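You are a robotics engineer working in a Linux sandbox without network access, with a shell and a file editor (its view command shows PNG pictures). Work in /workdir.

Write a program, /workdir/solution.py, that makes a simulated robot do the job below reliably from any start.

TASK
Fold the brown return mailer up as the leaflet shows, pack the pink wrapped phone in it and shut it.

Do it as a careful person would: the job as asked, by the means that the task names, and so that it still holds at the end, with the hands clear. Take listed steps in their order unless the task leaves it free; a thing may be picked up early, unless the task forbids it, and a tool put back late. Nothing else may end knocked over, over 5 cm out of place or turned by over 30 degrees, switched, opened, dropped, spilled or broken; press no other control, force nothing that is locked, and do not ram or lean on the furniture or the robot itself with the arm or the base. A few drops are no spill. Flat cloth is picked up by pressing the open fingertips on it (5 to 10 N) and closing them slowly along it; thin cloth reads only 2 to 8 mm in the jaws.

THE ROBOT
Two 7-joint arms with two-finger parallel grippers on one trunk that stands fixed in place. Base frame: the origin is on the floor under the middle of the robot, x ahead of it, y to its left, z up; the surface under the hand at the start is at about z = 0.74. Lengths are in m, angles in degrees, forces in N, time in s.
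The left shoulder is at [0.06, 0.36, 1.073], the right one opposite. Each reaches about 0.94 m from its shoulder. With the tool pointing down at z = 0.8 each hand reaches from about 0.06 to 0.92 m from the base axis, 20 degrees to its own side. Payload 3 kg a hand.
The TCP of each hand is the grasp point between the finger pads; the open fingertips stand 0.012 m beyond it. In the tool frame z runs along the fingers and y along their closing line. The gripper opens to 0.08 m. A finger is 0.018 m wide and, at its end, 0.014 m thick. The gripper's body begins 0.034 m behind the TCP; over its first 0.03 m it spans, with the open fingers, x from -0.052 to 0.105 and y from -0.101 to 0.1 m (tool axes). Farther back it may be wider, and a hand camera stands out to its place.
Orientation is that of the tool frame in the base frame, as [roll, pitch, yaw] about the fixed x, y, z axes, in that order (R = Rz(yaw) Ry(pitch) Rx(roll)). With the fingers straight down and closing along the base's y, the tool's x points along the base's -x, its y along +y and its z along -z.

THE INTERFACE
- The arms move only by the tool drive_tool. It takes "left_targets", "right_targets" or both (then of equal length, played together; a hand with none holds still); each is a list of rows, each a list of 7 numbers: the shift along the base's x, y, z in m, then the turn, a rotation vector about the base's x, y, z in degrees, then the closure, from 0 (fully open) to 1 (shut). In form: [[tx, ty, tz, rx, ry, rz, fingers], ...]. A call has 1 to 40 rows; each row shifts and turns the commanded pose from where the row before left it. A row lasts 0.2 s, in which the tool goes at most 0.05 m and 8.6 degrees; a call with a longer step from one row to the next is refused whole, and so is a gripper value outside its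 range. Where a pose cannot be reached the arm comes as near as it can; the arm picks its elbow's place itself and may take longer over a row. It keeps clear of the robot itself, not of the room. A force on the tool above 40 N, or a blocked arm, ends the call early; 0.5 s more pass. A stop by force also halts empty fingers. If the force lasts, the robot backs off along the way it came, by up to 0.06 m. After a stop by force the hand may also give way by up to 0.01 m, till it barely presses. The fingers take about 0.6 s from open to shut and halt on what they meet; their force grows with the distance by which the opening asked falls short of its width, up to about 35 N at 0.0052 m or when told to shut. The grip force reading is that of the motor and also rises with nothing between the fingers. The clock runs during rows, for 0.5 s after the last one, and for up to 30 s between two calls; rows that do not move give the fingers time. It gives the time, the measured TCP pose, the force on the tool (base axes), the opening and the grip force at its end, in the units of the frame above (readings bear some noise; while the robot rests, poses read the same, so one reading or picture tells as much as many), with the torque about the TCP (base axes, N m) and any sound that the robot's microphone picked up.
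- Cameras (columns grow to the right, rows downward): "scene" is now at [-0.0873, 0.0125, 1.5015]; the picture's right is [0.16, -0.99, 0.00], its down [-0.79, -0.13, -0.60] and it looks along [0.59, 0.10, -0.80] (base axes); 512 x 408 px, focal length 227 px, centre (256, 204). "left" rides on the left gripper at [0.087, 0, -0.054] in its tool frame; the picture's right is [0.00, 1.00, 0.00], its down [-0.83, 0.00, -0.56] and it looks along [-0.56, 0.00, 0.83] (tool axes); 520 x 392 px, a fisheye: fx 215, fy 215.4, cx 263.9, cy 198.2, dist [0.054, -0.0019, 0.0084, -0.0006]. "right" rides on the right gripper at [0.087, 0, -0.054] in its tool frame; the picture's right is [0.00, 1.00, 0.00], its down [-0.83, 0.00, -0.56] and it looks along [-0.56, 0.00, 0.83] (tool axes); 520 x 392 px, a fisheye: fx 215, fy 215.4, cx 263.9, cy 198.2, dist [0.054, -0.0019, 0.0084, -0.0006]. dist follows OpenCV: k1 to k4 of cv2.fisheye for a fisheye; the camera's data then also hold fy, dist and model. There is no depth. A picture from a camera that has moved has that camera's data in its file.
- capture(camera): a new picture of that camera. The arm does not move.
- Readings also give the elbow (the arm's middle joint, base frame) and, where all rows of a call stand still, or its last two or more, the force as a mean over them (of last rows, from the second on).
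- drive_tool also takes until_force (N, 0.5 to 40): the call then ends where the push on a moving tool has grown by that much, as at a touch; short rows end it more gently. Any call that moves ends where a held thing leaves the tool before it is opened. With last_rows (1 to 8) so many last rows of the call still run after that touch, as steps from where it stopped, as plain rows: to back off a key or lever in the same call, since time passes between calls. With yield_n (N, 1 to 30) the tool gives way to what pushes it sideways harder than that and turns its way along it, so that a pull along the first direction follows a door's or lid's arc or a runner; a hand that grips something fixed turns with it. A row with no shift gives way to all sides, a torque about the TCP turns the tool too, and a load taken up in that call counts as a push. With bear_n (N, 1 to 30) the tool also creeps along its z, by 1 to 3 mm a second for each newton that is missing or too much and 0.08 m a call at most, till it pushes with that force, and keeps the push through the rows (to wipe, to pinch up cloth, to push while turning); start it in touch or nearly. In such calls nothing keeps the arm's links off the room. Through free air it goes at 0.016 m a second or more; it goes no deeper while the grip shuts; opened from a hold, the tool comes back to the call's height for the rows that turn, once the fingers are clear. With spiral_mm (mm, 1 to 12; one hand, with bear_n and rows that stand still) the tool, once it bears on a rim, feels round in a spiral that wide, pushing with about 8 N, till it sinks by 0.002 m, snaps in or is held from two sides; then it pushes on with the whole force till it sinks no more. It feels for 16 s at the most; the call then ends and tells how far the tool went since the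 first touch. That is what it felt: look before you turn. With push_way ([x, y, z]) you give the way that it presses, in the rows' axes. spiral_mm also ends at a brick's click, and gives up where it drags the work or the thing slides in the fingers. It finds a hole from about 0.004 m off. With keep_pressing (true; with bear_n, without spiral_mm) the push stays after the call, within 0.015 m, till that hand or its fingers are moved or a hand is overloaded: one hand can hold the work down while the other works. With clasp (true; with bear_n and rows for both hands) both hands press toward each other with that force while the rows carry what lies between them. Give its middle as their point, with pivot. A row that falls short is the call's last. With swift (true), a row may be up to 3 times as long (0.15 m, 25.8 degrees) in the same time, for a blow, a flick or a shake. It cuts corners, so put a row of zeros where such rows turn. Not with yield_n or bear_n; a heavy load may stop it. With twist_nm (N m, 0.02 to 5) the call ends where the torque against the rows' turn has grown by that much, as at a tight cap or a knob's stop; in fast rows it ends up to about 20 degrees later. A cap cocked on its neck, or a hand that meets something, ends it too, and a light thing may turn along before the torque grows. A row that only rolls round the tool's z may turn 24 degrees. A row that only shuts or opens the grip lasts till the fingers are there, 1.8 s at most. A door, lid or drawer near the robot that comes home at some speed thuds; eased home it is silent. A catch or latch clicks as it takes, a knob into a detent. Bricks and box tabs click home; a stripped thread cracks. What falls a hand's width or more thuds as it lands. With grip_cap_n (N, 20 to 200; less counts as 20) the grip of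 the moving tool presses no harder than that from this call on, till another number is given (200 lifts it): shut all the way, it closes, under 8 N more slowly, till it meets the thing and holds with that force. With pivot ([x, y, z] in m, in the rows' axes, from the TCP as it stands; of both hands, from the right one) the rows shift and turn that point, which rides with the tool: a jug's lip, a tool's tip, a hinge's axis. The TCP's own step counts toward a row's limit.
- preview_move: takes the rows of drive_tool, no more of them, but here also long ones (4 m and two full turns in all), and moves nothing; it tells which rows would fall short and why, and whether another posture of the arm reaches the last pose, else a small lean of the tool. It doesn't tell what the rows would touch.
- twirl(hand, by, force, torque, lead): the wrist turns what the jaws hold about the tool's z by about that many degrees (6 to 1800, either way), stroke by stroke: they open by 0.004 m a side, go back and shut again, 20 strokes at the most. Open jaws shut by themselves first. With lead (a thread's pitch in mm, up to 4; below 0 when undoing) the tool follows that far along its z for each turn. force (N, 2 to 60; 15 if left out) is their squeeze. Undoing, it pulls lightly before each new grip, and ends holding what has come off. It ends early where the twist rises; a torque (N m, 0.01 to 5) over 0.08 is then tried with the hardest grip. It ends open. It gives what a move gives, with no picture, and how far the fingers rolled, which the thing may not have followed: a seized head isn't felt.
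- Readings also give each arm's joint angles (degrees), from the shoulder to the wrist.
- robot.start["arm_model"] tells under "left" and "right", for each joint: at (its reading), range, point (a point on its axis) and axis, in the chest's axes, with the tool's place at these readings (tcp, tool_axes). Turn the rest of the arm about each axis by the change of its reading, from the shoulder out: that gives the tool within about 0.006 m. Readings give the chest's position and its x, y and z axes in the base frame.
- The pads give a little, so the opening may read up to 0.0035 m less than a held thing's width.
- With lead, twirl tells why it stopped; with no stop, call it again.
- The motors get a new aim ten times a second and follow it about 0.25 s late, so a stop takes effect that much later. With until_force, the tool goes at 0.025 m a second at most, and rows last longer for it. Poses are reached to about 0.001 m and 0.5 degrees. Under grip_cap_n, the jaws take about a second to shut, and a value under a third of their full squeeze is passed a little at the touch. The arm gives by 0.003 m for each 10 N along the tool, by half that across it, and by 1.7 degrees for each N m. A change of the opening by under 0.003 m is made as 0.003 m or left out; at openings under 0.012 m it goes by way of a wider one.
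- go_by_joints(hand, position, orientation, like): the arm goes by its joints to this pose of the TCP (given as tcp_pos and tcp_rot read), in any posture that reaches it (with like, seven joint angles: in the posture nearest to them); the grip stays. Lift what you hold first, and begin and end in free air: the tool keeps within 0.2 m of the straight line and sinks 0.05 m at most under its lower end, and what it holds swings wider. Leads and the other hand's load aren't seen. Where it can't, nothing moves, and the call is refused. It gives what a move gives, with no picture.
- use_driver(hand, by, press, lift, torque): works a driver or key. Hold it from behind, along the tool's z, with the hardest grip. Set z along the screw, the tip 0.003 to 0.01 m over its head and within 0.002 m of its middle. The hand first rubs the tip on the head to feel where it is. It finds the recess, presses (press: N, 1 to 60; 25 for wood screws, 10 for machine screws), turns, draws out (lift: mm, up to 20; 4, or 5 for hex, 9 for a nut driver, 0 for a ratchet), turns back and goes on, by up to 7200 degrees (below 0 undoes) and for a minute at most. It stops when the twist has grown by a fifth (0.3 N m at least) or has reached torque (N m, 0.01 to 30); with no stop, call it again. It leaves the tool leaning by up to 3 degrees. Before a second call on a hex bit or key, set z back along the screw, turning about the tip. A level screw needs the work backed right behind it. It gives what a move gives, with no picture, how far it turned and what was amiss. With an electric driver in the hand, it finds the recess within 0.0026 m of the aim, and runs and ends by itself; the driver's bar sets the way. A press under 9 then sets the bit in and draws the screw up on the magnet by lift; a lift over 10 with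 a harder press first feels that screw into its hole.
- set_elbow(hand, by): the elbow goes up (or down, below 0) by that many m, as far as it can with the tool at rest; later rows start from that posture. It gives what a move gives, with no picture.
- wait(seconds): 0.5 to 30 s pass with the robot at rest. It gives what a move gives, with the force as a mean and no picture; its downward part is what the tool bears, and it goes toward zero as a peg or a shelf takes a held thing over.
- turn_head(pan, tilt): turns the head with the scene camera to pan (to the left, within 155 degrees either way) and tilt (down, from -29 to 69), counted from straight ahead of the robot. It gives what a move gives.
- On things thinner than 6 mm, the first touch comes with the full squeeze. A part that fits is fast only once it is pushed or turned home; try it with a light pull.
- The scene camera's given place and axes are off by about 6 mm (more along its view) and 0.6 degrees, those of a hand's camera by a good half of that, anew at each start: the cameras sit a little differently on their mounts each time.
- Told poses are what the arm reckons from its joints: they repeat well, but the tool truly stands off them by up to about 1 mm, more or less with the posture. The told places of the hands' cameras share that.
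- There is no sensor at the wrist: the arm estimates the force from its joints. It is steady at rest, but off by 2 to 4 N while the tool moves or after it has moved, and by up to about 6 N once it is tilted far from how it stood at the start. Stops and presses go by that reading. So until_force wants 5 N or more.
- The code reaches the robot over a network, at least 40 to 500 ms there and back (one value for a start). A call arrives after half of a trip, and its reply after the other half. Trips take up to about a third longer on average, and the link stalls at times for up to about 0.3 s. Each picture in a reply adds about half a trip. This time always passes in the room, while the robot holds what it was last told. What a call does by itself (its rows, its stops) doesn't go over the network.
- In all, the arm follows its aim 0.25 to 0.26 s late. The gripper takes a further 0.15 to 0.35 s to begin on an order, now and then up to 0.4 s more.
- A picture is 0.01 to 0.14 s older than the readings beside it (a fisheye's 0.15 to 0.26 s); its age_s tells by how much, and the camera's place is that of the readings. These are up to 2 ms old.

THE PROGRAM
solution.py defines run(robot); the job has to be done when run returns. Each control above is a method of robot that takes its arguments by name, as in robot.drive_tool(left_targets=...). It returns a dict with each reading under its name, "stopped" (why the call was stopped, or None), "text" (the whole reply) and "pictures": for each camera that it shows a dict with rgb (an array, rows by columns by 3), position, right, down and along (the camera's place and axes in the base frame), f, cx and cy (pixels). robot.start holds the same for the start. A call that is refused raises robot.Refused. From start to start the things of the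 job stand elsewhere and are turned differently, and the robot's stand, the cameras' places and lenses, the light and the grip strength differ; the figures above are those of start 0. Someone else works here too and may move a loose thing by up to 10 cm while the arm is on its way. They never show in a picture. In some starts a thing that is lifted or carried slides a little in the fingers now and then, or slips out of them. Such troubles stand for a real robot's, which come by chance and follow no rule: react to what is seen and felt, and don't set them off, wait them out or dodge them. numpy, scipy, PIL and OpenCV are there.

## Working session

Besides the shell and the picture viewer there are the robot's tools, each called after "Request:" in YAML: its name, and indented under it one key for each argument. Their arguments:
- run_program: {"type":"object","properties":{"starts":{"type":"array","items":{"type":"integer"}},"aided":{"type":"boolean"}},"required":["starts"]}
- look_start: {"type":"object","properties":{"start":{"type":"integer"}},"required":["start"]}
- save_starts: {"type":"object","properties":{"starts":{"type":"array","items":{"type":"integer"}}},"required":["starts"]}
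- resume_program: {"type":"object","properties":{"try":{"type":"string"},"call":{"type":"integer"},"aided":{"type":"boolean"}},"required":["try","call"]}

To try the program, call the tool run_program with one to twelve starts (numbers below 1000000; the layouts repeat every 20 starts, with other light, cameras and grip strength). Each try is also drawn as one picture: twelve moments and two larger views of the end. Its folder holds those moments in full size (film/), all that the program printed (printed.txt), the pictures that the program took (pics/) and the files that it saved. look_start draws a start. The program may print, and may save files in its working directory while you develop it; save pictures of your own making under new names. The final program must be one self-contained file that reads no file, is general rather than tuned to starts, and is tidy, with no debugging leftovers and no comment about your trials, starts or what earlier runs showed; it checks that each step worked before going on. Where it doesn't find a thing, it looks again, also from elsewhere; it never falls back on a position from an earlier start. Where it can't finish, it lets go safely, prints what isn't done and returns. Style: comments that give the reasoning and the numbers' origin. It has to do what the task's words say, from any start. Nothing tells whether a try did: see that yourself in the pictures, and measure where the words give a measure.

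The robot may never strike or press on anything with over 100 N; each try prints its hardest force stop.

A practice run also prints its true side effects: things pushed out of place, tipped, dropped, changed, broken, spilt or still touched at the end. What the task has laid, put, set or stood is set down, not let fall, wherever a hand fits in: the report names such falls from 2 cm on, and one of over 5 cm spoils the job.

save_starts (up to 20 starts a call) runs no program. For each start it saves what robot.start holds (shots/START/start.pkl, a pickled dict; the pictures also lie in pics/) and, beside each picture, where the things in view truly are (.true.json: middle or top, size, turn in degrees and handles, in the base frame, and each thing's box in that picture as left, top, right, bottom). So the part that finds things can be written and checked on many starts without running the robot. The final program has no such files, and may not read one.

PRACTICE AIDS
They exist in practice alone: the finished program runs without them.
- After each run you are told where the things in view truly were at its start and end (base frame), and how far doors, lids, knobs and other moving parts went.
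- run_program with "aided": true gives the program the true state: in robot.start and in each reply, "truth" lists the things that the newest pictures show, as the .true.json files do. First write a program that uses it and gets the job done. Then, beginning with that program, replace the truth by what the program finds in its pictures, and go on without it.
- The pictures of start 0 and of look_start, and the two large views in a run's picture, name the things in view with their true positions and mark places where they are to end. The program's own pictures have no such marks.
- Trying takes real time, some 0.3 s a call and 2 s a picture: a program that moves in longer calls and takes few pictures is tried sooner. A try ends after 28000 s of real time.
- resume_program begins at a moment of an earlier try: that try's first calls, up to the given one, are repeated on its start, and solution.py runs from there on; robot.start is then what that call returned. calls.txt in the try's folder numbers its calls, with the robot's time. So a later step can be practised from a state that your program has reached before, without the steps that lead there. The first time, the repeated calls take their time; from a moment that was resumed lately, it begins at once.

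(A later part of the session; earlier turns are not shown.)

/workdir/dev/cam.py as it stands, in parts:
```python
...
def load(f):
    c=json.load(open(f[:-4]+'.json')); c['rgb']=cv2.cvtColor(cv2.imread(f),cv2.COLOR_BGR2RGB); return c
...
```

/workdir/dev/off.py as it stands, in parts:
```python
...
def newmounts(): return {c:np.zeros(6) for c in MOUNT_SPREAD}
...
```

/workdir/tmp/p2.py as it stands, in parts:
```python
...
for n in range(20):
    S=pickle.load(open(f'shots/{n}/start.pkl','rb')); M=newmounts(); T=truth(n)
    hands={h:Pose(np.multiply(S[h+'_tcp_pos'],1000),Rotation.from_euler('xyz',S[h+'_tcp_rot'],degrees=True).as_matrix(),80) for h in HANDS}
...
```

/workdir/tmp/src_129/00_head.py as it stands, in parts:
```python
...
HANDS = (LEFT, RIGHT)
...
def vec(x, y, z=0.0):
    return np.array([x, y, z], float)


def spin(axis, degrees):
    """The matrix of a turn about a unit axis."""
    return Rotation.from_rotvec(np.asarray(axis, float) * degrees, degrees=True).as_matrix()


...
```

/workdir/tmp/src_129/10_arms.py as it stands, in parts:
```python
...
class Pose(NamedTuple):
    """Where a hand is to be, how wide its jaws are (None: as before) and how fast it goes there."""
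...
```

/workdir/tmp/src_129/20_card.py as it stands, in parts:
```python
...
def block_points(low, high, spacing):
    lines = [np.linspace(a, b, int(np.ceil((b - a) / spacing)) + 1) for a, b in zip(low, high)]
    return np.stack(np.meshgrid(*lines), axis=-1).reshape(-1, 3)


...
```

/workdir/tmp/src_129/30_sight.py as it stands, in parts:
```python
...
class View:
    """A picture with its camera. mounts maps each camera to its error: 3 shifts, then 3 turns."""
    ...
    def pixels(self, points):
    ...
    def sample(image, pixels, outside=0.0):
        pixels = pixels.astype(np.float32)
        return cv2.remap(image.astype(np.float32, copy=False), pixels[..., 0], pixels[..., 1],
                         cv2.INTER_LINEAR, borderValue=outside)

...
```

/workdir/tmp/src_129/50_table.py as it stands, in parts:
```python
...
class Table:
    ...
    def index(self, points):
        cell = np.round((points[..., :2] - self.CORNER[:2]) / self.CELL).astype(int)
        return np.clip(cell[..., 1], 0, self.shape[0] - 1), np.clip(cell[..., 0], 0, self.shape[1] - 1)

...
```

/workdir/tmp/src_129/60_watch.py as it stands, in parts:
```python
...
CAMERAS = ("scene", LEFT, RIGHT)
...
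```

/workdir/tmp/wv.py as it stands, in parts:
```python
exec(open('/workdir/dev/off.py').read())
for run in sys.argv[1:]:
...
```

```bash
cd /workdir; sed -n 1,75p src/60_watch.py; ls shots | tr '\n' ' '; ls runs | wc -l; cat dev/off.py
```

```text
# ---------------------------------------------------------------------------------------------
# Keeping track of the mailer and the phone
# ---------------------------------------------------------------------------------------------

# In the base frame: over the leaflets' 265 mm, and out of the head camera's view of the work.
REST = {hand: Pose(vec(430, 380 * OUTWARD[hand], 335), upright(OUTWARD[hand] * Y), OPEN) for hand in HANDS}
REST_POSTURE = (-130, 47, 134, 147, -33, 73, -64)  # by the arms' model, with the elbow swung out
PLACE = {"x": 15.0, "y": 15.0, "yaw": 6.0}  # prior standard deviations of the mailer's pose
CAMERAS = ("scene", LEFT, RIGHT)
HEAD_PAN, HEAD_TILT = 8, 56  # toward the middle of both arms' reach


def lookouts(swing):
    """Both hands over the mailer, their cameras swung from the outside toward the robot."""
    cameras = {hand: spin(Z, OUTWARD[hand] * swing) @ Y * OUTWARD[hand] for hand in HANDS}
    return {hand: Pose(vec(0, 160 * OUTWARD[hand], TRAVEL), leaning(camera, 12, camera), OPEN)
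            for hand, camera in cameras.items()}


def apart(state, other):
    """How far two poses of the mailer differ; a degree counts as 3 mm, as at its rim."""
    return max(np.hypot(state["x"] - other["x"], state["y"] - other["y"]), 3 * abs(wrap(state["yaw"] - other["yaw"])))


class Watch:
    """Finds the mailer and the phone, and keeps the arms' frame on the mailer."""

    def __init__(self, robot):
        self.robot, self.arms = robot, Arms(robot)
        self.mounts = {camera: np.zeros(6) for camera in CAMERAS}
        self.table = self.box = self.phone = None
        self.loose = set()  # the creases that may have turned since the last look
        self.views = []

    def capture(self, cameras=CAMERAS):
        hands = {hand: self.arms.reading(hand) for hand in HANDS}
        self.views = [View(camera, self.robot.capture(camera=camera)["pictures"][camera], hands, self.mounts)
                      for camera in cameras]
        return self.views

    def believe(self, state):
        self.box = state
        self.arms.set_frame(state["x"], state["y"], state["yaw"])

    def expect(self, angles):
        """Note what a step should make of these creases, for the next look to check."""
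        self.box = dict(self.box, **angles)
        self.loose |= set(angles)

    def crept(self, shift):
        """Note that a push has slid the mailer by so much in its own frame."""
        x, y, _ = self.arms.origin + self.arms.axes @ shift
        self.believe(dict(self.box, x=x, y=y))

    def start_afresh(self, hand):
        """To the hand's rest in a plain posture. Going by its joints, it may sink by 50 mm."""
        arms = self.arms
        with suppress(OutOfReach):
            arms.go(hand, [self.aloft(hand, arms.aimed(hand).at_least(TRAVEL + 50))])
        arms.go_by_joints(hand, REST[hand].moved(Z * arms.table[hand]), REST_POSTURE)

    def fly(self, targets):
        """An arm that falls short may be caught in a poor posture, so it starts afresh."""
        try:
            self.fly_by_stages(targets)
        except OutOfReach as short:
            for hand in short.hands:
                self.start_afresh(hand)
            self.fly_by_stages(targets)

    def fly_by_stages(self, targets):
        """Straight up, across over the lid, and straight down.

        The robot moves its joints as little as it can, so the elbows drift by up to 70 degrees on
        such a way. They are swung out again between its stages.
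0 1 10 11 12 13 14 15 16 17 18 19 2 3 4 5 6 7 8 9 210
import sys,json,glob,os,time
exec(''.join(open(f).read() for f in sorted(glob.glob('/workdir/src/*.py'))))
exec(open('/workdir/dev/hook.py').read())
def loadrun(run):
    """list of (n, camera, picture, hands, truth)"""
    run=glob.glob('/workdir/runs/'+run)[0]
    L=[json.loads(l) for l in open(run+'/log.jsonl')]
    pics=[f for f in sorted(glob.glob(run+'/pics/*.png'),key=lambda f:int(os.path.basename(f).split('_')[0])) if not os.path.basename(f).startswith('000')]
    out=[]; T={}; last=None; k=0
    for e in L:
        for t in e.get('truth',[]): T[short(t['name'])]=t
        if 'left_tcp_pos' in e: last=e
        if e['call']=='capture':
            f=pics[k]; k+=1
            assert e['camera'] in f,(e['camera'],f)
            c=json.load(open(f[:-4]+'.json')); c['rgb']=cv2.cvtColor(cv2.imread(f),cv2.COLOR_BGR2RGB)
            hands={h:Pose(np.multiply(last[h+'_tcp_pos'],1000),Rotation.from_euler('xyz',last[h+'_tcp_rot'],degrees=True).as_matrix(),1000*last[h+'_gripper_width']) for h in HANDS}
            out.append((e['n'],e['camera'],c,hands,dict(T)))
    return out
def newmounts(): return {c:np.zeros(6) for c in MOUNT_SPREAD}
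def draw(view,state,scale=2,reach=3):
    im=cv2.resize(view.picture['rgb'][...,::-1],None,fx=scale,fy=scale,interpolation=cv2.INTER_CUBIC)
    hid=cv2.resize(view.hidden.astype(np.uint8),None,fx=scale,fy=scale,interpolation=cv2.INTER_NEAREST)>0
    im[hid]=im[hid]*0.6
    idx,P,ac,d=view.edges(*rim(state),reach)
    for p,dd in zip(view.pixels(P),d):
        cv2.circle(im,tuple(np.round((p+.5)*scale-.5).astype(int)),1,(0,255,0) if abs(dd)<1.5 else (0,0,255),-1)
    return im
import pickle
def looks(run):
    """(entry, views, true state) for each look of a run"""
    D=loadrun(run); f=open(glob.glob('/workdir/runs/'+run)[0]+'/looks.pkl','rb'); out=[]
    while True:
        try: e=pickle.load(f)
        except EOFError: break
        d=[x for x in D if e['n']-2<=x[0]<=e['n']]
        if len(d)<3: continue
        out.append((e,[View(c,p,h,e['mounts']) for n,c,p,h,T in d],truestate(d[-1][4],e['box']) if 'brown return mailer' in d[-1][4] else None,d[-1][4]))
    return out
_j=open('/workdir/dev/job.py').read(); exec(_j[:_j.index('CHEAT=False')])
def mktable(top,things):
    tb=Table.__new__(Table); tb.top,tb.things,tb.shape=top,things.copy(),top.shape; tb.cells=block_points(tb.CORNER,tb.FAR_CORNER,tb.CELL).reshape(*tb.shape,3); tb.inside=tb.signed_distance(tb.top); tb.disregard([vec(0,-750)[None]],1); return tb
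```

Request:
save_starts:
  starts: [1000,1001,1002,1003,1004,1005,1006,1007,1008,1009,1010,1011,1012,1013,1014,1015,1016,1017,1018,1019]

```text
shots/1000: start.pkl, pics/000_scene.true.json, pics/000_right.true.json, pics/000_left.true.json
shots/1001: start.pkl, pics/000_scene.true.json, pics/000_right.true.json, pics/000_left.true.json
shots/1002: start.pkl, pics/000_scene.true.json, pics/000_right.true.json, pics/000_left.true.json
shots/1003: start.pkl, pics/000_scene.true.json, pics/000_right.true.json, pics/000_left.true.json
shots/1004: start.pkl, pics/000_scene.true.json, pics/000_right.true.json, pics/000_left.true.json
shots/1005: start.pkl, pics/000_scene.true.json, pics/000_right.true.json, pics/000_left.true.json
shots/1006: start.pkl, pics/000_scene.true.json, pics/000_right.true.json, pics/000_left.true.json
shots/1007: start.pkl, pics/000_scene.true.json, pics/000_right.true.json, pics/000_left.true.json
shots/1008: start.pkl, pics/000_scene.true.json, pics/000_right.true.json, pics/000_left.true.json
shots/1009: start.pkl, pics/000_scene.true.json, pics/000_right.true.json, pics/000_left.true.json
shots/1010: start.pkl, pics/000_scene.true.json, pics/000_right.true.json, pics/000_left.true.json
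shots/1011: start.pkl, pics/000_scene.true.json, pics/000_right.true.json, pics/000_left.true.json
shots/1012: start.pkl, pics/000_scene.true.json, pics/000_right.true.json, pics/000_left.true.json
shots/1013: start.pkl, pics/000_scene.true.json, pics/000_right.true.json, pics/000_left.true.json
shots/1014: start.pkl, pics/000_scene.true.json, pics/000_right.true.json, pics/000_left.true.json
shots/1015: start.pkl, pics/000_scene.true.json, pics/000_right.true.json, pics/000_left.true.json
shots/1016: start.pkl, pics/000_scene.true.json, pics/000_right.true.json, pics/000_left.true.json
shots/1017: start.pkl, pics/000_scene.true.json, pics/000_right.true.json, pics/000_left.true.json
shots/1018: start.pkl, pics/000_scene.true.json, pics/000_right.true.json, pics/000_left.true.json
shots/1019: start.pkl, pics/000_scene.true.json, pics/000_right.true.json, pics/000_left.true.json
```

Request:
save_starts:
  starts: [1020,1021,1022,1023,1024,1025,1026,1027,1028,1029,1030,1031,1032,1033,1034,1035,1036,1037,1038,1039]

```text
shots/1020: start.pkl, pics/000_scene.true.json, pics/000_right.true.json, pics/000_left.true.json
shots/1021: start.pkl, pics/000_scene.true.json, pics/000_right.true.json, pics/000_left.true.json
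shots/1022: start.pkl, pics/000_scene.true.json, pics/000_right.true.json, pics/000_left.true.json
shots/1023: start.pkl, pics/000_scene.true.json, pics/000_right.true.json, pics/000_left.true.json
shots/1024: start.pkl, pics/000_scene.true.json, pics/000_right.true.json, pics/000_left.true.json
shots/1025: start.pkl, pics/000_scene.true.json, pics/000_right.true.json, pics/000_left.true.json
shots/1026: start.pkl, pics/000_scene.true.json, pics/000_right.true.json, pics/000_left.true.json
shots/1027: start.pkl, pics/000_scene.true.json, pics/000_right.true.json, pics/000_left.true.json
shots/1028: start.pkl, pics/000_scene.true.json, pics/000_right.true.json, pics/000_left.true.json
shots/1029: start.pkl, pics/000_scene.true.json, pics/000_right.true.json, pics/000_left.true.json
shots/1030: start.pkl, pics/000_scene.true.json, pics/000_right.true.json, pics/000_left.true.json
shots/1031: start.pkl, pics/000_scene.true.json, pics/000_right.true.json, pics/000_left.true.json
shots/1032: start.pkl, pics/000_scene.true.json, pics/000_right.true.json, pics/000_left.true.json
shots/1033: start.pkl, pics/000_scene.true.json, pics/000_right.true.json, pics/000_left.true.json
shots/1034: start.pkl, pics/000_scene.true.json, pics/000_right.true.json, pics/000_left.true.json
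shots/1035: start.pkl, pics/000_scene.true.json, pics/000_right.true.json, pics/000_left.true.json
shots/1036: start.pkl, pics/000_scene.true.json, pics/000_right.true.json, pics/000_left.true.json
shots/1037: start.pkl, pics/000_scene.true.json, pics/000_right.true.json, pics/000_left.true.json
shots/1038: start.pkl, pics/000_scene.true.json, pics/000_right.true.json, pics/000_left.true.json
shots/1039: start.pkl, pics/000_scene.true.json, pics/000_right.true.json, pics/000_left.true.json
```

Request:
save_starts:
  starts: [1040,1041,1042,1043,1044,1045,1046,1047,1048,1049,1050,1051,1052,1053,1054,1055,1056,1057,1058,1059]

```text
shots/1040: start.pkl, pics/000_scene.true.json, pics/000_right.true.json, pics/000_left.true.json
shots/1041: start.pkl, pics/000_scene.true.json, pics/000_right.true.json, pics/000_left.true.json
shots/1042: start.pkl, pics/000_scene.true.json, pics/000_right.true.json, pics/000_left.true.json
shots/1043: start.pkl, pics/000_scene.true.json, pics/000_right.true.json, pics/000_left.true.json
shots/1044: start.pkl, pics/000_scene.true.json, pics/000_right.true.json, pics/000_left.true.json
shots/1045: start.pkl, pics/000_scene.true.json, pics/000_right.true.json, pics/000_left.true.json
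shots/1046: start.pkl, pics/000_scene.true.json, pics/000_right.true.json, pics/000_left.true.json
shots/1047: start.pkl, pics/000_scene.true.json, pics/000_right.true.json, pics/000_left.true.json
shots/1048: start.pkl, pics/000_scene.true.json, pics/000_right.true.json, pics/000_left.true.json
shots/1049: start.pkl, pics/000_scene.true.json, pics/000_right.true.json, pics/000_left.true.json
shots/1050: start.pkl, pics/000_scene.true.json, pics/000_right.true.json, pics/000_left.true.json
shots/1051: start.pkl, pics/000_scene.true.json, pics/000_right.true.json, pics/000_left.true.json
shots/1052: start.pkl, pics/000_scene.true.json, pics/000_right.true.json, pics/000_left.true.json
shots/1053: start.pkl, pics/000_scene.true.json, pics/000_right.true.json, pics/000_left.true.json
shots/1054: start.pkl, pics/000_scene.true.json, pics/000_right.true.json, pics/000_left.true.json
shots/1055: start.pkl, pics/000_scene.true.json, pics/000_right.true.json, pics/000_left.true.json
shots/1056: start.pkl, pics/000_scene.true.json, pics/000_right.true.json, pics/000_left.true.json
shots/1057: start.pkl, pics/000_scene.true.json, pics/000_right.true.json, pics/000_left.true.json
shots/1058: start.pkl, pics/000_scene.true.json, pics/000_right.true.json, pics/000_left.true.json
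shots/1059: start.pkl, pics/000_scene.true.json, pics/000_right.true.json, pics/000_left.true.json
```

Request:
save_starts:
  starts: [1060,1061,1062,1063,1064,1065,1066,1067,1068,1069,1070,1071,1072,1073,1074,1075,1076,1077,1078,1079]

```text
shots/1060: start.pkl, pics/000_scene.true.json, pics/000_right.true.json, pics/000_left.true.json
shots/1061: start.pkl, pics/000_scene.true.json, pics/000_right.true.json, pics/000_left.true.json
shots/1062: start.pkl, pics/000_scene.true.json, pics/000_right.true.json, pics/000_left.true.json
shots/1063: start.pkl, pics/000_scene.true.json, pics/000_right.true.json, pics/000_left.true.json
shots/1064: start.pkl, pics/000_scene.true.json, pics/000_right.true.json, pics/000_left.true.json
shots/1065: start.pkl, pics/000_scene.true.json, pics/000_right.true.json, pics/000_left.true.json
shots/1066: start.pkl, pics/000_scene.true.json, pics/000_right.true.json, pics/000_left.true.json
shots/1067: start.pkl, pics/000_scene.true.json, pics/000_right.true.json, pics/000_left.true.json
shots/1068: start.pkl, pics/000_scene.true.json, pics/000_right.true.json, pics/000_left.true.json
shots/1069: start.pkl, pics/000_scene.true.json, pics/000_right.true.json, pics/000_left.true.json
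shots/1070: start.pkl, pics/000_scene.true.json, pics/000_right.true.json, pics/000_left.true.json
shots/1071: start.pkl, pics/000_scene.true.json, pics/000_right.true.json, pics/000_left.true.json
shots/1072: start.pkl, pics/000_scene.true.json, pics/000_right.true.json, pics/000_left.true.json
shots/1073: start.pkl, pics/000_scene.true.json, pics/000_right.true.json, pics/000_left.true.json
shots/1074: start.pkl, pics/000_scene.true.json, pics/000_right.true.json, pics/000_left.true.json
shots/1075: start.pkl, pics/000_scene.true.json, pics/000_right.true.json, pics/000_left.true.json
shots/1076: start.pkl, pics/000_scene.true.json, pics/000_right.true.json, pics/000_left.true.json
shots/1077: start.pkl, pics/000_scene.true.json, pics/000_right.true.json, pics/000_left.true.json
shots/1078: start.pkl, pics/000_scene.true.json, pics/000_right.true.json, pics/000_left.true.json
shots/1079: start.pkl, pics/000_scene.true.json, pics/000_right.true.json, pics/000_left.true.json
```

Request:
save_starts:
  starts: [211,1080,1081,1082,1083,1084,1085,1086,1087,1088,1089,1090,1091,1092,1093,1094,1095,1096,1097,1098]

```text
shots/211: start.pkl, pics/000_scene.true.json, pics/000_right.true.json, pics/000_left.true.json
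shots/1080: start.pkl, pics/000_scene.true.json, pics/000_right.true.json, pics/000_left.true.json
shots/1081: start.pkl, pics/000_scene.true.json, pics/000_right.true.json, pics/000_left.true.json
shots/1082: start.pkl, pics/000_scene.true.json, pics/000_right.true.json, pics/000_left.true.json
shots/1083: start.pkl, pics/000_scene.true.json, pics/000_right.true.json, pics/000_left.true.json
shots/1084: start.pkl, pics/000_scene.true.json, pics/000_right.true.json, pics/000_left.true.json
shots/1085: start.pkl, pics/000_scene.true.json, pics/000_right.true.json, pics/000_left.true.json
shots/1086: start.pkl, pics/000_scene.true.json, pics/000_right.true.json, pics/000_left.true.json
shots/1087: start.pkl, pics/000_scene.true.json, pics/000_right.true.json, pics/000_left.true.json
shots/1088: start.pkl, pics/000_scene.true.json, pics/000_right.true.json, pics/000_left.true.json
shots/1089: start.pkl, pics/000_scene.true.json, pics/000_right.true.json, pics/000_left.true.json
shots/1090: start.pkl, pics/000_scene.true.json, pics/000_right.true.json, pics/000_left.true.json
shots/1091: start.pkl, pics/000_scene.true.json, pics/000_right.true.json, pics/000_left.true.json
shots/1092: start.pkl, pics/000_scene.true.json, pics/000_right.true.json, pics/000_left.true.json
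shots/1093: start.pkl, pics/000_scene.true.json, pics/000_right.true.json, pics/000_left.true.json
shots/1094: start.pkl, pics/000_scene.true.json, pics/000_right.true.json, pics/000_left.true.json
shots/1095: start.pkl, pics/000_scene.true.json, pics/000_right.true.json, pics/000_left.true.json
shots/1096: start.pkl, pics/000_scene.true.json, pics/000_right.true.json, pics/000_left.true.json
shots/1097: start.pkl, pics/000_scene.true.json, pics/000_right.true.json, pics/000_left.true.json
shots/1098: start.pkl, pics/000_scene.true.json, pics/000_right.true.json, pics/000_left.true.json
```

```bash
cd /workdir; python3 -c "
import json
d=json.load(open('shots/1000/pics/000_scene.true.json'))
print(type(d)); 
L=d if isinstance(d,list) else list(d.values())[0]
for t in L[:30]: print(str(t)[:260])
" | head -30; cat dev/hook.py | head -60
```

```text
<class 'dict'>
# ---- development hooks (not part of the solution) ----
import json
np.set_printoptions(precision=1,suppress=True,linewidth=200)
SHORT={'left ':'L','right ':'R','front ':'f','back ':'b','outer wall':'out','inner wall':'inn','wall top':'top','lid wing':'wing','tuck flap':'tuck'}
def short(n):
    n=n.replace('brown return mailer ','')
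    for k,v in SHORT.items(): n=n.replace(k,v)
    return n
def fi(v,d=0): return ','.join('%.*f'%(d,x) for x in v)
SPLIT={}; LIMIT=None
class Spy:
    def __init__(s,r):
        s.r=r; s.start=r.start; s.Refused=r.Refused; s.T={}; s.n=0; s.note(r.start,'start',{})
    def note(s,d,name,kw):
        for t in d.get('truth',[]): s.T[short(t['name'])]=t
        e={k:v for k,v in d.items() if k not in('pictures','text','arm_model')}; e['call']=name; e['n']=s.n; s.n+=1
        if 'camera' in kw: e['camera']=kw['camera']
        if 'position' in kw: e['pos']=[kw['hand'],kw['position']]
        e['sum']={h:np.sum(kw[h+'_targets'],0)[:3].tolist() for h in HANDS if h+'_targets' in kw}
        e['extra']=[l for l in d.get('text','').split('\n') if l and not l.startswith(('t:','left_','right_','chest','head','stops so far','sound: none'))]
        with open('log.jsonl','a') as f: f.write(json.dumps(e,default=lambda o:np.asarray(o).tolist())+'\n')
    def __getattr__(s,name):
        def call(**kw):
            if LIMIT and s.n>LIMIT: raise SystemExit
            if name=='drive_tool' and s.n in SPLIT:
                k=SPLIT[s.n]; N=len(kw.get('left_targets') or kw['right_targets'])
                for i in range(0,N,k):
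                    d=s.r.drive_tool(**{a:(b[i:i+k] if a.endswith('targets') else b) for a,b in kw.items()}); s.note(d,name,kw)
                    if d['stopped']: break
                return d
            d=getattr(s.r,name)(**kw); s.note(d,name,kw); return d
        return call
def jt(a): return 'q '+fi(a.reply['left_joint angles'])+' | '+fi(a.reply['right_joint angles'])Traceback (most recent call last):
  File "<string>", line 6, in <module>
    for t in L[:30]: print(str(t)[:260])
             ~^^^^^
TypeError: 'float' object is not subscriptable
```

```bash
cd /workdir; python3 -c "
import json
d=json.load(open('shots/1000/pics/000_scene.true.json'))
for k,v in d.items():
    if isinstance(v,list):
        print(k,len(v))
        for t in v:
            if any(s in str(t)[:60] for s in ('mailer\'','wrapped','table')): print('  ',str(t)[:420])
    else: print(k,str(v)[:300])
"; grep -n "def truestate" -A22 dev/job.py; sed -n 75,260p src/60_watch.py
```

```text
time_s 0.0
things 16
   {'name': 'brown return mailer', 'centre': [0.511, 0.178, 0.741], 'size': [0.186, 0.103, 0.003], 'yaw': 48.0, 'tilt': 0, 'foot_top_z': [0.74, 0.743], 'box': [226, 182, 264, 214]}
   {'name': 'pink wrapped phone', 'centre': [0.455, -0.095, 0.751], 'size': [0.126, 0.056, 0.022], 'yaw': -7.0, 'tilt': 0, 'foot_top_z': [0.74, 0.762], 'box': [291, 200, 307, 225]}
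6:def truestate(T,box):
7-    m=T['brown return mailer']; s=dict(box,x=1000*m['centre'][0],y=1000*m['centre'][1],yaw=m['yaw'])
8-    for k,n in TN.items():
9-        if n in T and 'now' in T[n]: s[k]=T[n]['now']
10-    s['base']=max(0,np.degrees(np.arcsin(np.clip((1000*m['centre'][2]-741.4)/51.5,-1,1))))
11-    if s['base']<1.5: s['base']=0
12-    s['back']-=s['base']; d=spin(Z,s['yaw'])@Y*51.5*(1-cos(s['base'])); s['x']-=d[0]; s['y']-=d[1]
13-    return s
14-CHEAT=False; STOP=None; RESUME=None; TRACE=False; RELOOK=False
15-class Dev(Job):
16-    def look(self):
17-        loose=set(self.loose)
18-        try: super().look()
19-        except Snag as e:
20-            print('  look failed',e)
21-            if not CHEAT: raise
22-        T=self.robot.T; b=self.box
23-        if 'brown return mailer' in T:
24-            t=truestate(T,b)
25-            KEY={3:['front'],4:['back'],8:['top +1'],9:['top -1'],13:['tuck'],14:['lid']}.get(self.stage,[])
26-            print(' %d:n%d'%(self.stage,self.robot.n-1+self.n0),fi([b[k] for k in PLACE]),'err '+fi([b['x']-t['x'],b['y']-t['y'],wrap(b['yaw']-t['yaw'])],1) if apart(b,t)>2.5 else '','s%.2f'%self.support if self.support<.8 else '',
27-                  ' '.join('%s=%d/%d'%(TN[k],round(b[k]),round(t[k])) for k in CREASES if k in KEY or abs(b[k]-t[k])>(20 if self.stage>7 else 12)),end=';')
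28-            if CHEAT and (apart(b,t)>4 or max(abs(b[k]-t[k]) for k in CREASES)>8): self.believe(t); self.loose.clear(); print('   cheat')
        such a way. They are swung out again between its stages.
        """
        arms = self.arms
        up = {hand: self.aloft(hand, arms.aimed(hand)) for hand in targets}
        over = {hand: self.aloft(hand, target) for hand, target in targets.items()}
        stages = [up, over, targets]
        if max(up[hand].away_from(over[hand]) for hand in targets) > 150:
            stages.insert(1, {hand: self.aloft(hand, up[hand].halfway_to(over[hand])) for hand in targets})
        for stage in stages:
            if stage is over or max(pose.away_from(arms.aimed(hand)) for hand, pose in stage.items()) > 1:
                for hand in targets:
                    self.set_elbow(hand, stage[hand], ELBOWS[hand], 14)
                arms.reach(stage, 2.5 if stage is targets else 30)

    def set_elbow(self, hand, pose, swing, slack):
        """For a move to pose. Within 220 mm of its shoulder, a swung wrist's bulge would meet it."""
        near = np.linalg.norm(wrist(hand, pose.turned(self.arms.axes), self.arms.origin)[:2])
        self.arms.swing_elbow(hand, np.interp(near, (220, 245), (min(swing, 15), swing)), slack)

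    def aloft(self, hand, pose):
        """At the height for travel, and shifted by the least that leaves it within the arm's reach."""
        arms, pose, shifts = self.arms, pose.at_least(TRAVEL), square(150, 10)
        margin = arm_margin(hand, pose.turned(arms.axes), arms.origin + shifts)
        return pose.moved(shifts[np.argmax(np.minimum(margin, 8) - 0.2 * np.linalg.norm(shifts, axis=1))] @ arms.axes)

    def fly_in_base(self, targets):
        self.fly({hand: self.arms.to_frame(hand, pose.moved(Z * self.arms.table[hand]))
                  for hand, pose in targets.items()})

    def rest(self, hands=HANDS):
        self.fly_in_base({hand: REST[hand] for hand in hands})

    def look_out(self, swing):
        poses = lookouts(swing)
        middle = rim(self.box)[0].mean(0)
        _, origin = self.table.best_spot([Needs(0, np.zeros((0, 3)), list(poses.items()), [])],
                                         vec(max(middle[0], 400), middle[1]))
        self.fly_in_base({hand: pose.moved(origin) for hand, pose in poses.items()})
        return self.capture()

    def survey(self):
        """Find the blank, the phone and the free part of the table, and calibrate the cameras."""
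        arms = self.arms
        # The hands may start over a leaflet, so they draw back before they turn.
        arms.set_frame(0, 0, 0)
        arms.reach({hand: arms.aimed(hand)._replace(p=vec(430, arms.aimed(hand).p[1], 335)) for hand in HANDS}, 30)
        arms.reach(REST, 30)
        wide = self.find_blank()
        near = self.look_out(0)
        self.believe(fit(near, self.box, PLACE).state)
        self.feel_table()
        near += self.look_out(90)
        for mount in self.mounts.values():
            mount[:] = 0
        height = np.mean(list(arms.table.values()))
        result = fit(wide + near, dict(self.box, z=height), PLACE, (10, 7, 5, 3, 3, 3, 3), calibrate=True)
        if result.support() < 0.7:
            raise Snag("the blank was moved while it was being measured")
        self.believe(result.state)
        self.map_table(wide + near)

    def find_blank(self):
        views, height = [], self.arms.table[LEFT]
        for pan in (HEAD_PAN, 40, -25):
            self.arms.take(self.robot.turn_head(pan=pan, tilt=HEAD_TILT))
            views += self.capture()
            table = Table(views, height)
            cells = table.cells[::2, ::2][table.things[::2, ::2]]
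            cells = cells[views[-3].sample(views[-3].evidence, views[-3].pixels(cells + Z * height)[None])[0] > 0]
            if not len(cells):
                continue
            # The blank fits into its own outline fairly well in three ways, so its edges must decide.
            guesses = [search(views, flat_blank(0, 0, 0, height), cells, sector + np.arange(-12, 13, 6))
                       for sector in range(0, 360, 30)]
            state = max((fit(views, guess, PLACE, (10, 10, 7, 5)) for guess in guesses), key=Fit.support).state
            result = fit(views, state, PLACE, (10, 7, 5, 3, 3, 3), calibrate=True)
            self.phone = find_phone(views, height)
            if result.support() > 0.6 and self.phone:
                self.believe(result.state)
                self.map_table(views)
                return views
        raise Snag("the flat mailer and the phone are not both to be seen")

    def map_table(self, views):
        self.table = Table(views, self.box["z"])
        self.table.disregard(np.split(rim(self.box)[0], RIM_STARTS), 12)
        self.table.disregard([self.phone.outline()], 20)

    def feel_table(self):
        """Each arm errs by a millimetre, a third of the card's edge; so each touches the card."""
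        arms = self.arms
        poses = dict(self.table.best_spot(touch_needs(self.box["yaw"]), arms.origin, 0)[0].hands)
        self.hover({hand: pose.moved(Z * 60) for hand, pose in poses.items()})
        arms.move({hand: [pose.moved(Z * 20).slow(20)] for hand, pose in poses.items()})
        for height in np.arange(7.5, -16, -2.5):
            arms.move({hand: [pose.moved(Z * height).slow(4)] for hand, pose in poses.items()}, still=1)
            felt = {hand: arms.actual(hand).p[2] - pose.p[2] for hand, pose in poses.items()}
            if min(felt.values()) > height + 2:
                for hand in HANDS:
                    arms.table[hand] += felt[hand] + PAD_GIVE
                return
        raise Snag("the fingers do not meet the card")

    def locate(self, views):
        """Fit the mailer from where it should be, or else from ever farther round about."""
        spread = dict(PLACE, **{crease: 15.0 if crease in self.loose else 2.0 for crease in CREASES})
        loose = [crease for crease in CREASES if crease in self.loose]
        for reach, sectors in ((40, [0]), (140, [0, -30, 30]), (210, range(0, 360, 30))):
            guesses = [search(views, self.box, square(reach, reach / 14), sector + np.arange(-12, 13, 3))
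                       for sector in sectors]
            state = max((fit(views, guess, PLACE, (10, 7)) for guess in guesses), key=Fit.support).state
            result = fit(views, scan(views, state, loose), spread)
            if result.support() > 0.7:
                return result
        return None

    def look(self):
        for swing in (0, 60):
            result = self.locate(self.look_out(swing))
            if result:
                self.believe(result.state)
                if "lid" in self.loose and self.box["lid"] > 60:
                    self.box["lid"] = lid_by_print(self.views[1:], self.box)
                self.loose.clear()
                self.phone = find_phone(self.views, self.box["z"]) or self.phone
                return
        raise Snag("the mailer is not to be seen where it should be")

    def seek_phone(self):
        """With the right hand high and out of the way; the head turns back afterwards."""
        self.rest([RIGHT])
        for pan in (HEAD_PAN, -25, 40):
            self.arms.take(self.robot.turn_head(pan=pan, tilt=HEAD_TILT))
            phone = find_phone(self.capture(), self.box["z"])
            if phone:
                break
        self.arms.take(self.robot.turn_head(pan=HEAD_PAN, tilt=HEAD_TILT))
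        if phone is None:
            raise Snag("the phone is not to be seen")
        return phone

    def hover(self, targets, **elbows):
        """Fly from high up to just short of the card, and set the elbows for the work there."""
        self.fly(targets)
        for hand in targets:
            self.set_elbow(hand, targets[hand], elbows.get(hand, ELBOWS[hand]), 6)

    def approach(self, targets, **elbows):
        """Hover, and make sure from close by that the mailer is still there."""
        self.hover(targets, **elbows)
        result = fit(self.capture(), self.box, dict(x=3.0, y=3.0, yaw=1.0), (7, 5, 3, 3))
        if result.support() < 0.5 or apart(result.state, self.box) > 6:
            raise Snag("the mailer has been moved")
        self.believe(result.state)

    def carry(self, holds, way, speed, turn):
        """Take the mailer along poses (x, y, yaw), at so many mm and degrees a row.

        holds gives the hands' poses in the box frame for each yaw.
        """
        places = [np.array([self.box["x"], self.box["y"], self.box["yaw"]])]
        for place in way:
            change = place - places[-1]
            change[2] = wrap(change[2])
            count = int(np.ceil(max(np.hypot(*change[:2]) / speed, abs(change[2]) / turn)))
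            places += list(places[-1] + np.outer(np.arange(1, count + 1) / max(count, 1), change))
        self.arms.set_frame(0, 0, 0)
        self.box = dict(self.box, **dict(zip(PLACE, places[-1])))
        try:
            self.arms.move({hand: [holds(yaw)[hand].turned(spin(Z, yaw)).moved(vec(x, y)).slow(speed if index else 2)
                                   for index, (x, y, yaw) in enumerate(places)] for hand in holds(0)})
        finally:
            self.believe(self.box)
```

```bash
cd /workdir; export OMP_NUM_THREADS=1; cat > dev/hues.py <<'E'
exec(open('/workdir/dev/off.py').read())
from scipy import ndimage
View.sort_colours=lambda s:None
rows=[]
for d in sorted(glob.glob('shots/*')):
    st=pickle.load(open(d+'/start.pkl','rb'))
    hands={h:Pose(np.multiply(st[h+'_tcp_pos'],1000),Rotation.from_euler('xyz',st[h+'_tcp_rot'],degrees=True).as_matrix(),80) for h in HANDS}
    T={}
    for c in CAMERAS:
        for t in json.load(open(f'{d}/pics/000_{c}.true.json'))['things']: T[t['name']]=t
    for c in CAMERAS:
        v=View(c,st['pictures'][c],hands,newmounts())
        rgb=cv2.GaussianBlur(v.picture['rgb'].astype(np.float32),(0,0),0.7)+8
        r,g,b=np.log(rgb).transpose(2,0,1); w=r-b; gr=g-(r+b)/2
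        vis=~v.hidden
        low=np.percentile(w[vis],2); bl=vis&(w<low+0.2); tab=np.median(w[bl]); tg=np.median(gr[bl])
        old=vis&(w<-0.25); oldt=np.median(w[old]) if old.sum()>=500 else np.nan
        card=vis&(w>tab+0.8)&(w<tab+1.2)&(gr-tg>-0.1)
        cw=cb=pg=pw=np.nan
        m=T.get('brown return mailer')
        if m:
            P=block_points(vec(-80,-45),vec(80,45),6)@spin(Z,m['yaw']).T+np.multiply(m['centre'],1000)
            px=v.pixels(P)[None]; ok=(v.sample(v.hidden,px,1.)[0]<.5)&(v.sample(w,px)[0]>tab+.72)
            if ok.mean()>.6: cw=np.median(v.sample(w,px)[0][ok])-tab; cb=np.median(v.sample(rgb[...,0],px)[0][ok])-8
        m=T.get('pink wrapped phone')
        if m:
            P=block_points(vec(-50,-28,11),vec(50,28,11),2)@spin(Z,m['yaw']).T+np.multiply(m['centre'],1000)
            px=v.pixels(P)[None]; ok=(v.sample(v.hidden,px,1.)[0]<.5)
            if ok.mean()>.9:
                G=v.sample(gr,px)[0]-tg; k=G<np.percentile(G,15); pg=np.median(G[k]); pw=np.median(v.sample(w,px)[0][k])-tab
        rows.append((int(d.split('/')[1]),CAMERAS.index(c),tab,oldt,bl.sum(),cw,cb,pg,pw,np.median(rgb[...,2][bl])-8,np.std(w[bl]),np.median(w[vis])-tab))
R=np.array(rows); np.save('tmp/hues.npy',R)
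np.set_printoptions(precision=2)
for c in range(3):
    A=R[R[:,1]==c]; print(CAMERAS[c],len(A))
    for i,n in enumerate('tab oldt n card cardR pinkg pinkw tabB sd med'.split()):
        x=A[:,i+2]; ok=~np.isnan(x)
        print('  %6s'%n,ok.sum(),np.percentile(x[ok],[0,3,25,50,75,97,100]),'ext',A[ok][x[ok].argmin(),0],A[ok][x[ok].argmax(),0])
    print('  maxdiff',np.nanmax(np.abs(A[:,2]-A[:,3])))
E
python3 dev/hues.py 2>&1 | cut -c1-160
```

```text
scene 120
     tab 120 [-0.66 -0.65 -0.57 -0.53 -0.47 -0.4  -0.22] ext 8.0 211.0
    oldt 120 [-0.65 -0.65 -0.57 -0.52 -0.47 -0.41 -0.25] ext 1060.0 211.0
       n 120 [ 8489.   10120.   17499.   22066.   25206.5  30358.81 33830.  ] ext 18.0 1079.0
    card 120 [0.92 0.93 0.95 0.96 0.96 0.97 0.97] ext 9.0 1090.0
   cardR 120 [108.01 116.46 131.01 143.22 153.61 174.45 194.56] ext 4.0 9.0
   pinkg 115 [-0.27 -0.25 -0.23 -0.22 -0.21 -0.2  -0.17] ext 1076.0 17.0
   pinkw 115 [0.57 0.65 0.72 0.74 0.76 0.78 0.78] ext 17.0 1096.0
    tabB 120 [107.5  111.61 123.55 133.46 146.68 167.19 195.91] ext 1081.0 9.0
      sd 120 [0.03 0.03 0.04 0.04 0.04 0.04 0.05] ext 1086.0 1018.0
     med 120 [0.52 0.53 0.53 0.54 0.55 0.56 0.57] ext 1022.0 1090.0
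  maxdiff 0.034329891204833984
left 120
     tab 120 [-0.68 -0.64 -0.56 -0.52 -0.49 -0.42 -0.39] ext 1088.0 1022.0
    oldt 120 [-0.68 -0.64 -0.56 -0.52 -0.49 -0.42 -0.39] ext 1088.0 1022.0
       n 120 [34105.   36401.69 47734.   50888.5  55557.5  62935.5  63894.  ] ext 1062.0 1064.0
    card 110 [0.93 0.94 0.95 0.96 0.96 0.97 0.97] ext 1053.0 11.0
   cardR 110 [100.03 106.33 121.42 130.88 146.17 172.84 185.81] ext 1067.0 1043.0
   pinkg 58 [-0.28 -0.27 -0.26 -0.25 -0.25 -0.23 -0.22] ext 3.0 1098.0
   pinkw 58 [0.73 0.76 0.77 0.78 0.79 0.8  0.8 ] ext 1098.0 1067.0
    tabB 120 [103.4  110.19 123.8  134.81 146.52 168.17 185.23] ext 1067.0 1053.0
      sd 120 [0.02 0.03 0.03 0.03 0.03 0.03 0.03] ext 12.0 1056.0
     med 120 [0.29 0.4  0.57 0.58 0.58 0.6  0.6 ] ext 1061.0 1093.0
  maxdiff 0.0014737844467163086
right 120
     tab 120 [-0.68 -0.65 -0.58 -0.51 -0.47 -0.4  -0.3 ] ext 1017.0 11.0
    oldt 120 [-0.68 -0.65 -0.58 -0.51 -0.47 -0.4  -0.3 ] ext 1017.0 11.0
       n 120 [22284.   26813.21 50379.5  54820.5  59850.5  68640.05 74122.  ] ext 1078.0 1013.0
    card 95 [0.92 0.93 0.95 0.96 0.96 0.97 0.97] ext 1053.0 211.0
   cardR 95 [ 93.58 110.59 127.23 140.47 151.47 171.14 200.85] ext 4.0 1080.0
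   pinkg 89 [-0.27 -0.26 -0.25 -0.25 -0.25 -0.22 -0.21] ext 1095.0 1008.0
   pinkw 89 [0.69 0.75 0.78 0.79 0.79 0.8  0.8 ] ext 1080.0 1071.0
    tabB 120 [ 93.38 102.36 120.8  131.25 143.99 169.36 198.98] ext 6.0 1053.0
      sd 120 [0.02 0.02 0.03 0.03 0.03 0.03 0.04] ext 13.0 1018.0
     med 120 [0.02 0.05 0.49 0.54 0.55 0.64 0.65] ext 1013.0 1038.0
  maxdiff 0.0021262168884277344
```

```bash
cd /workdir; export OMP_NUM_THREADS=1; cat > dev/hues2.py <<'E'
import glob,cv2,numpy as np,os
for run in sorted(glob.glob('runs/129_*')+glob.glob('runs/131_*')):
    out=[]
    for c in ('scene','left','right'):
        R=[]
        for f in sorted(glob.glob(f'{run}/pics/*_{c}.png')):
            rgb=cv2.GaussianBlur(cv2.imread(f)[...,::-1].astype(np.float32),(0,0),0.7)+8
            r,g,b=np.log(rgb).transpose(2,0,1); w=r-b
            low=np.percentile(w,1); bl=w<low+0.2; old=w<-0.25
            R.append((np.median(w[bl]),np.median(w[old]) if old.any() else 0,bl.mean(),np.median(w)))
        R=np.array(R)
        out.append('%.2f..%.2f d%.3f share %.3f'%(R[:,0].min(),R[:,0].max(),np.abs(R[:,0]-R[:,1]).max(),R[:,2].min()))
    print(run[5:],len(R),' | '.join(out))
E
python3 dev/hues2.py
```

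```text
129_start200 34 -0.52..-0.50 d0.003 share 0.037 | -0.54..-0.51 d0.017 share 0.102 | -0.53..-0.49 d0.015 share 0.182
129_start201 36 -0.59..-0.58 d0.007 share 0.032 | -0.62..-0.58 d0.020 share 0.100 | -0.64..-0.59 d0.017 share 0.188
129_start202 36 -0.59..-0.58 d0.004 share 0.052 | -0.49..-0.46 d0.004 share 0.097 | -0.48..-0.43 d0.003 share 0.231
129_start203 38 -0.55..-0.54 d0.003 share 0.053 | -0.59..-0.57 d0.016 share 0.095 | -0.62..-0.58 d0.031 share 0.194
129_start204 34 -0.50..-0.49 d0.002 share 0.046 | -0.59..-0.56 d0.026 share 0.113 | -0.59..-0.56 d0.036 share 0.200
129_start205 36 -0.61..-0.59 d0.007 share 0.031 | -0.58..-0.55 d0.040 share 0.100 | -0.52..-0.48 d0.002 share 0.218
129_start206 42 -0.46..-0.45 d0.000 share 0.066 | -0.46..-0.43 d0.001 share 0.118 | -0.53..-0.48 d0.010 share 0.218
129_start207 34 -0.44..-0.42 d0.000 share 0.050 | -0.48..-0.46 d0.012 share 0.098 | -0.51..-0.45 d0.005 share 0.216
129_start208 42 -0.49..-0.47 d0.001 share 0.045 | -0.54..-0.51 d0.022 share 0.106 | -0.59..-0.54 d0.027 share 0.196
129_start209 42 -0.59..-0.58 d0.003 share 0.053 | -0.65..-0.61 d0.017 share 0.109 | -0.61..-0.58 d0.009 share 0.215
131_start210 34 -0.48..-0.47 d0.001 share 0.041 | -0.39..-0.35 d0.007 share 0.103 | -0.39..-0.35 d0.003 share 0.233
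131_start211 5 -0.22..-0.22 d0.037 share 0.108 | -0.47..-0.46 d0.000 share 0.251 | -0.47..-0.47 d0.001 share 0.204
131_start212 38 -0.46..-0.45 d0.001 share 0.028 | -0.48..-0.43 d0.010 share 0.110 | -0.46..-0.42 d0.003 share 0.199
131_start213 38 -0.55..-0.54 d0.004 share 0.034 | -0.55..-0.51 d0.017 share 0.069 | -0.51..-0.47 d0.008 share 0.183
131_start214 38 -0.47..-0.46 d0.001 share 0.046 | -0.42..-0.38 d0.004 share 0.099 | -0.43..-0.39 d0.001 share 0.229
131_start215 34 -0.55..-0.54 d0.004 share 0.040 | -0.53..-0.48 d0.009 share 0.120 | -0.49..-0.46 d0.001 share 0.108
131_start216 35 -0.52..-0.51 d0.001 share 0.049 | -0.60..-0.55 d0.015 share 0.115 | -0.58..-0.51 d0.011 share 0.223
131_start217 34 -0.49..-0.48 d0.001 share 0.051 | -0.43..-0.40 d0.001 share 0.105 | -0.45..-0.40 d0.000 share 0.166
131_start218 36 -0.50..-0.49 d0.003 share 0.030 | -0.48..-0.44 d0.003 share 0.130 | -0.50..-0.47 d0.002 share 0.035
131_start219 36 -0.62..-0.61 d0.004 share 0.044 | -0.53..-0.48 d0.015 share 0.107 | -0.59..-0.55 d0.009 share 0.225
```

```bash
cd /workdir; grep -n "brown\b\|\.pink\|\"rgb\"\|evidence\|not_card" src/*.py | cut -c1-170; sed -n 1,75p src/50_table.py; ls -d runs/*/looks.pkl | tail -30 | tr '\n' ' '
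```

```text
src/30_sight.py:24:        self.shape = picture["rgb"].shape[:2]
src/30_sight.py:30:        rgb = cv2.GaussianBlur(self.picture["rgb"].astype(np.float32), (0, 0), 0.7) + 8
src/30_sight.py:37:        self.brown = (warm - table) / CARD_HUE
src/30_sight.py:39:        self.pink = (greenish - np.median(greenish[bluish]) < -0.12) & (self.brown > 0.5) & (self.brown < 1.15)
src/30_sight.py:41:        self.not_card = rgb[..., 2] - rgb[..., 0] * np.float32(np.exp(-table - CARD_HUE))
src/30_sight.py:42:        self.evidence = np.clip((self.brown - 0.8) * 8, -1, 1) * ~(self.hidden | self.pink)
src/30_sight.py:127:        level, brown = self.sample(self.not_card, line), self.sample(self.brown, line)
src/30_sight.py:130:        inside = np.maximum(brown[:, :-6], brown[:, 1:-5])
src/30_sight.py:131:        outside = np.minimum(brown[:, 6:], brown[:, 5:-1])
src/30_sight.py:142:    """How well the model's silhouettes cover what is brown, in pixels."""
src/30_sight.py:144:    return sum(float((view.silhouette(points, normals) * view.evidence).sum()) for view in views)
src/30_sight.py:154:    """The state, shifted and turned so that most of its surface falls on brown."""
src/30_sight.py:163:            row += view.sample(view.evidence, view.pixels(places)).mean(1)
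src/30_sight.py:260:    prints = [cv2.GaussianBlur(view.picture["rgb"][..., 2].astype(np.float32), (0, 0), 1) for view in views]
src/30_sight.py:290:        pink = view.pink & ~view.hidden
src/30_sight.py:297:            if sizes[label] < 0.25 * inside.sum() or (view.brown[inside] > 1.3).mean() > 0.1:
src/30_sight.py:317:            colour = np.ptp(view.picture["rgb"], axis=2) + view.picture["rgb"].max(axis=2) / 4
src/50_table.py:81:            blue |= view.sample(np.where(view.hidden, 1, view.brown), view.pixels(places), 1.0) < 0.25
src/60_watch.py:143:            cells = cells[views[-3].sample(views[-3].evidence, views[-3].pixels(cells + Z * height)[None])[0] > 0]
# ---------------------------------------------------------------------------------------------
# The table: where there is room, and how to get the blank there
# ---------------------------------------------------------------------------------------------

BLANK_MIDDLE = vec(0, 50)  # of the smallest circle round the flat blank; its weight acts near it
BLANK = lowest(rim(flat_blank(0, 0, 0, 0))[0], 20)
SHORTEST, LONGEST = 207, 700  # from shoulder to wrist, by the range of the elbow joint


class Needs(NamedTuple):
    """What a stretch of work takes, in the box frame."""

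    yaw: float
    card: np.ndarray  # points that the card will occupy
    hands: list  # (hand, pose) at their farthest
    borne: list  # places that need the table under them

    def points(self):
        return lowest(np.vstack([self.card] + [hand_points(pose) for _, pose in self.hands])) @ spin(Z, self.yaw).T

    def cramp(self, origins):
        """How far a wrist comes within 255 mm of its shoulder; at about 235 it would meet it."""
        near = [np.linalg.norm(wrist(hand, pose.turned(spin(Z, self.yaw)), origins)[:, :2], axis=1)
                for hand, pose in self.hands]
        return np.maximum(255 - np.min(near, axis=0), 0)


def wrist(hand, pose, origins=0):
    """From the shoulder to the wrist's centre, 207 mm behind the TCP and 88 mm off the tool's axis."""
    flange = origins + pose.p - 207 * pose.R[:, 2] - SHOULDERS[hand]
    radial = flange - np.multiply.outer(flange @ pose.R[:, 2], pose.R[:, 2])
    return flange - 88 * radial / np.linalg.norm(radial, axis=-1, keepdims=True).clip(88)


def stretch(hand, pose, origins=0):
    return np.linalg.norm(wrist(hand, pose, origins), axis=-1)


def arm_margin(hand, pose, origins):
    """How far a pose, shifted by each origin, is within what the arm can do."""
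    length, places = stretch(hand, pose, origins), origins + pose.p
    # The robot keeps its TCP over 215 mm ahead of its own axis, and as far from the other shoulder.
    other = np.linalg.norm((places - SHOULDERS[hand] * (1, -1, 1))[:, :2], axis=1)
    return np.minimum.reduce([LONGEST - length, length - SHORTEST, places[:, 0] - 215, other - 220])


def grasping(phone, like):
    """Of the two ways round, the one with the camera nearer to like.

    Far out, the jaws take the nearer end and the hand leans toward its shoulder: along the phone
    till the camera would meet a tray, across it till a finger would meet the table.
    """
    along, across, _ = spin(Z, phone.yaw).T
    plain = on_phone(phone, along * np.sign(along @ like))
    along, across = (way * np.sign(way @ (SHOULDERS[RIGHT] - phone.middle)) for way in (along, across))
    for share in np.linspace(0, 1, 11):
        lean = spin(np.cross(Z, along), 20 * share) @ spin(np.cross(Z, across), 7 * share)
        pose = plain.turned(lean, plain.p).moved(share * (35 * along + 2 * Z))
        if stretch(RIGHT, pose) < LONGEST:
            break
    return pose


def within_easy_reach(phone):
    return stretch(RIGHT, on_phone(phone, -X)) < LONGEST


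class Table:
    """A map from above, of how far each place is from other things and from the table's edge."""

    CELL = 5.0
    CORNER, FAR_CORNER = vec(0, -750), vec(1200, 900)

    def __init__(self, views, height):
        self.shape = tuple(np.round((self.FAR_CORNER - self.CORNER) / self.CELL).astype(int)[1::-1] + 1)
runs/107_start55/looks.pkl runs/107_start59/looks.pkl runs/108_start41/looks.pkl runs/108_start43/looks.pkl runs/108_start44/looks.pkl runs/108_start45/looks.pkl runs/108_start46/looks.pkl runs/108_start48/looks.pkl runs/108_start53/looks.pkl runs/109_start53/looks.pkl runs/110_start53/looks.pkl runs/114_start43/looks.pkl runs/115_start43/looks.pkl runs/116_start43/looks.pkl runs/117_start43/looks.pkl runs/118_start2007/looks.pkl runs/118_start500118/looks.pkl runs/119_start2007/looks.pkl runs/120_start2007/looks.pkl runs/121_start2007/looks.pkl runs/122_start2007/looks.pkl runs/123_start2007/looks.pkl runs/124_start2007/looks.pkl runs/125_start43/looks.pkl runs/126_start43/looks.pkl runs/127_start500118/looks.pkl runs/128_start500118/looks.pkl runs/130_start203/looks.pkl runs/130_start206/looks.pkl runs/130_start208/looks.pkl 
```

```bash
cd /workdir; export OMP_NUM_THREADS=1; python3 - <<'E'
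import glob,cv2,numpy as np
M=[]
for f in sorted(glob.glob('shots/*/pics/000_*.png')):
    rgb=cv2.cvtColor(cv2.imread(f),cv2.COLOR_BGR2RGB).astype(np.float32)
    s=cv2.GaussianBlur(rgb,(0,0),0.7); lit=s[s[...,2]>=0.3*np.percentile(s[...,2],90)]
    w=np.log((lit[:,0]+8)/(lit[:,2]+8)); M.append(np.median(lit[w<np.percentile(w,1)+.3],0))
M=np.array(M); print(len(M),np.median(M,0),M.min(0),M.max(0))
g=np.log(M[:,1]+8)-np.log((M[:,0]+8)*(M[:,2]+8))/2; print(np.percentile(g,[0,3,50,97,100]))
E
cat tmp/ed.py
```

```text
360 [ 75.34416 104.1638  132.42812] [52.424835 74.239    93.2266  ] [112.116   155.21173 198.29396]
[0.00223875 0.00954465 0.03780079 0.06231887 0.07986069]
def sub(f,a,b,n=1):
    import glob
    f=glob.glob('/workdir/src/%s*'%f)[0] if not '/' in f else f
    s=open(f).read(); assert s.count(a)>=1,(f,a)
    if n==1: assert s.count(a)==1,(f,a,s.count(a))
    open(f,'w').write(s.replace(a,b))
```

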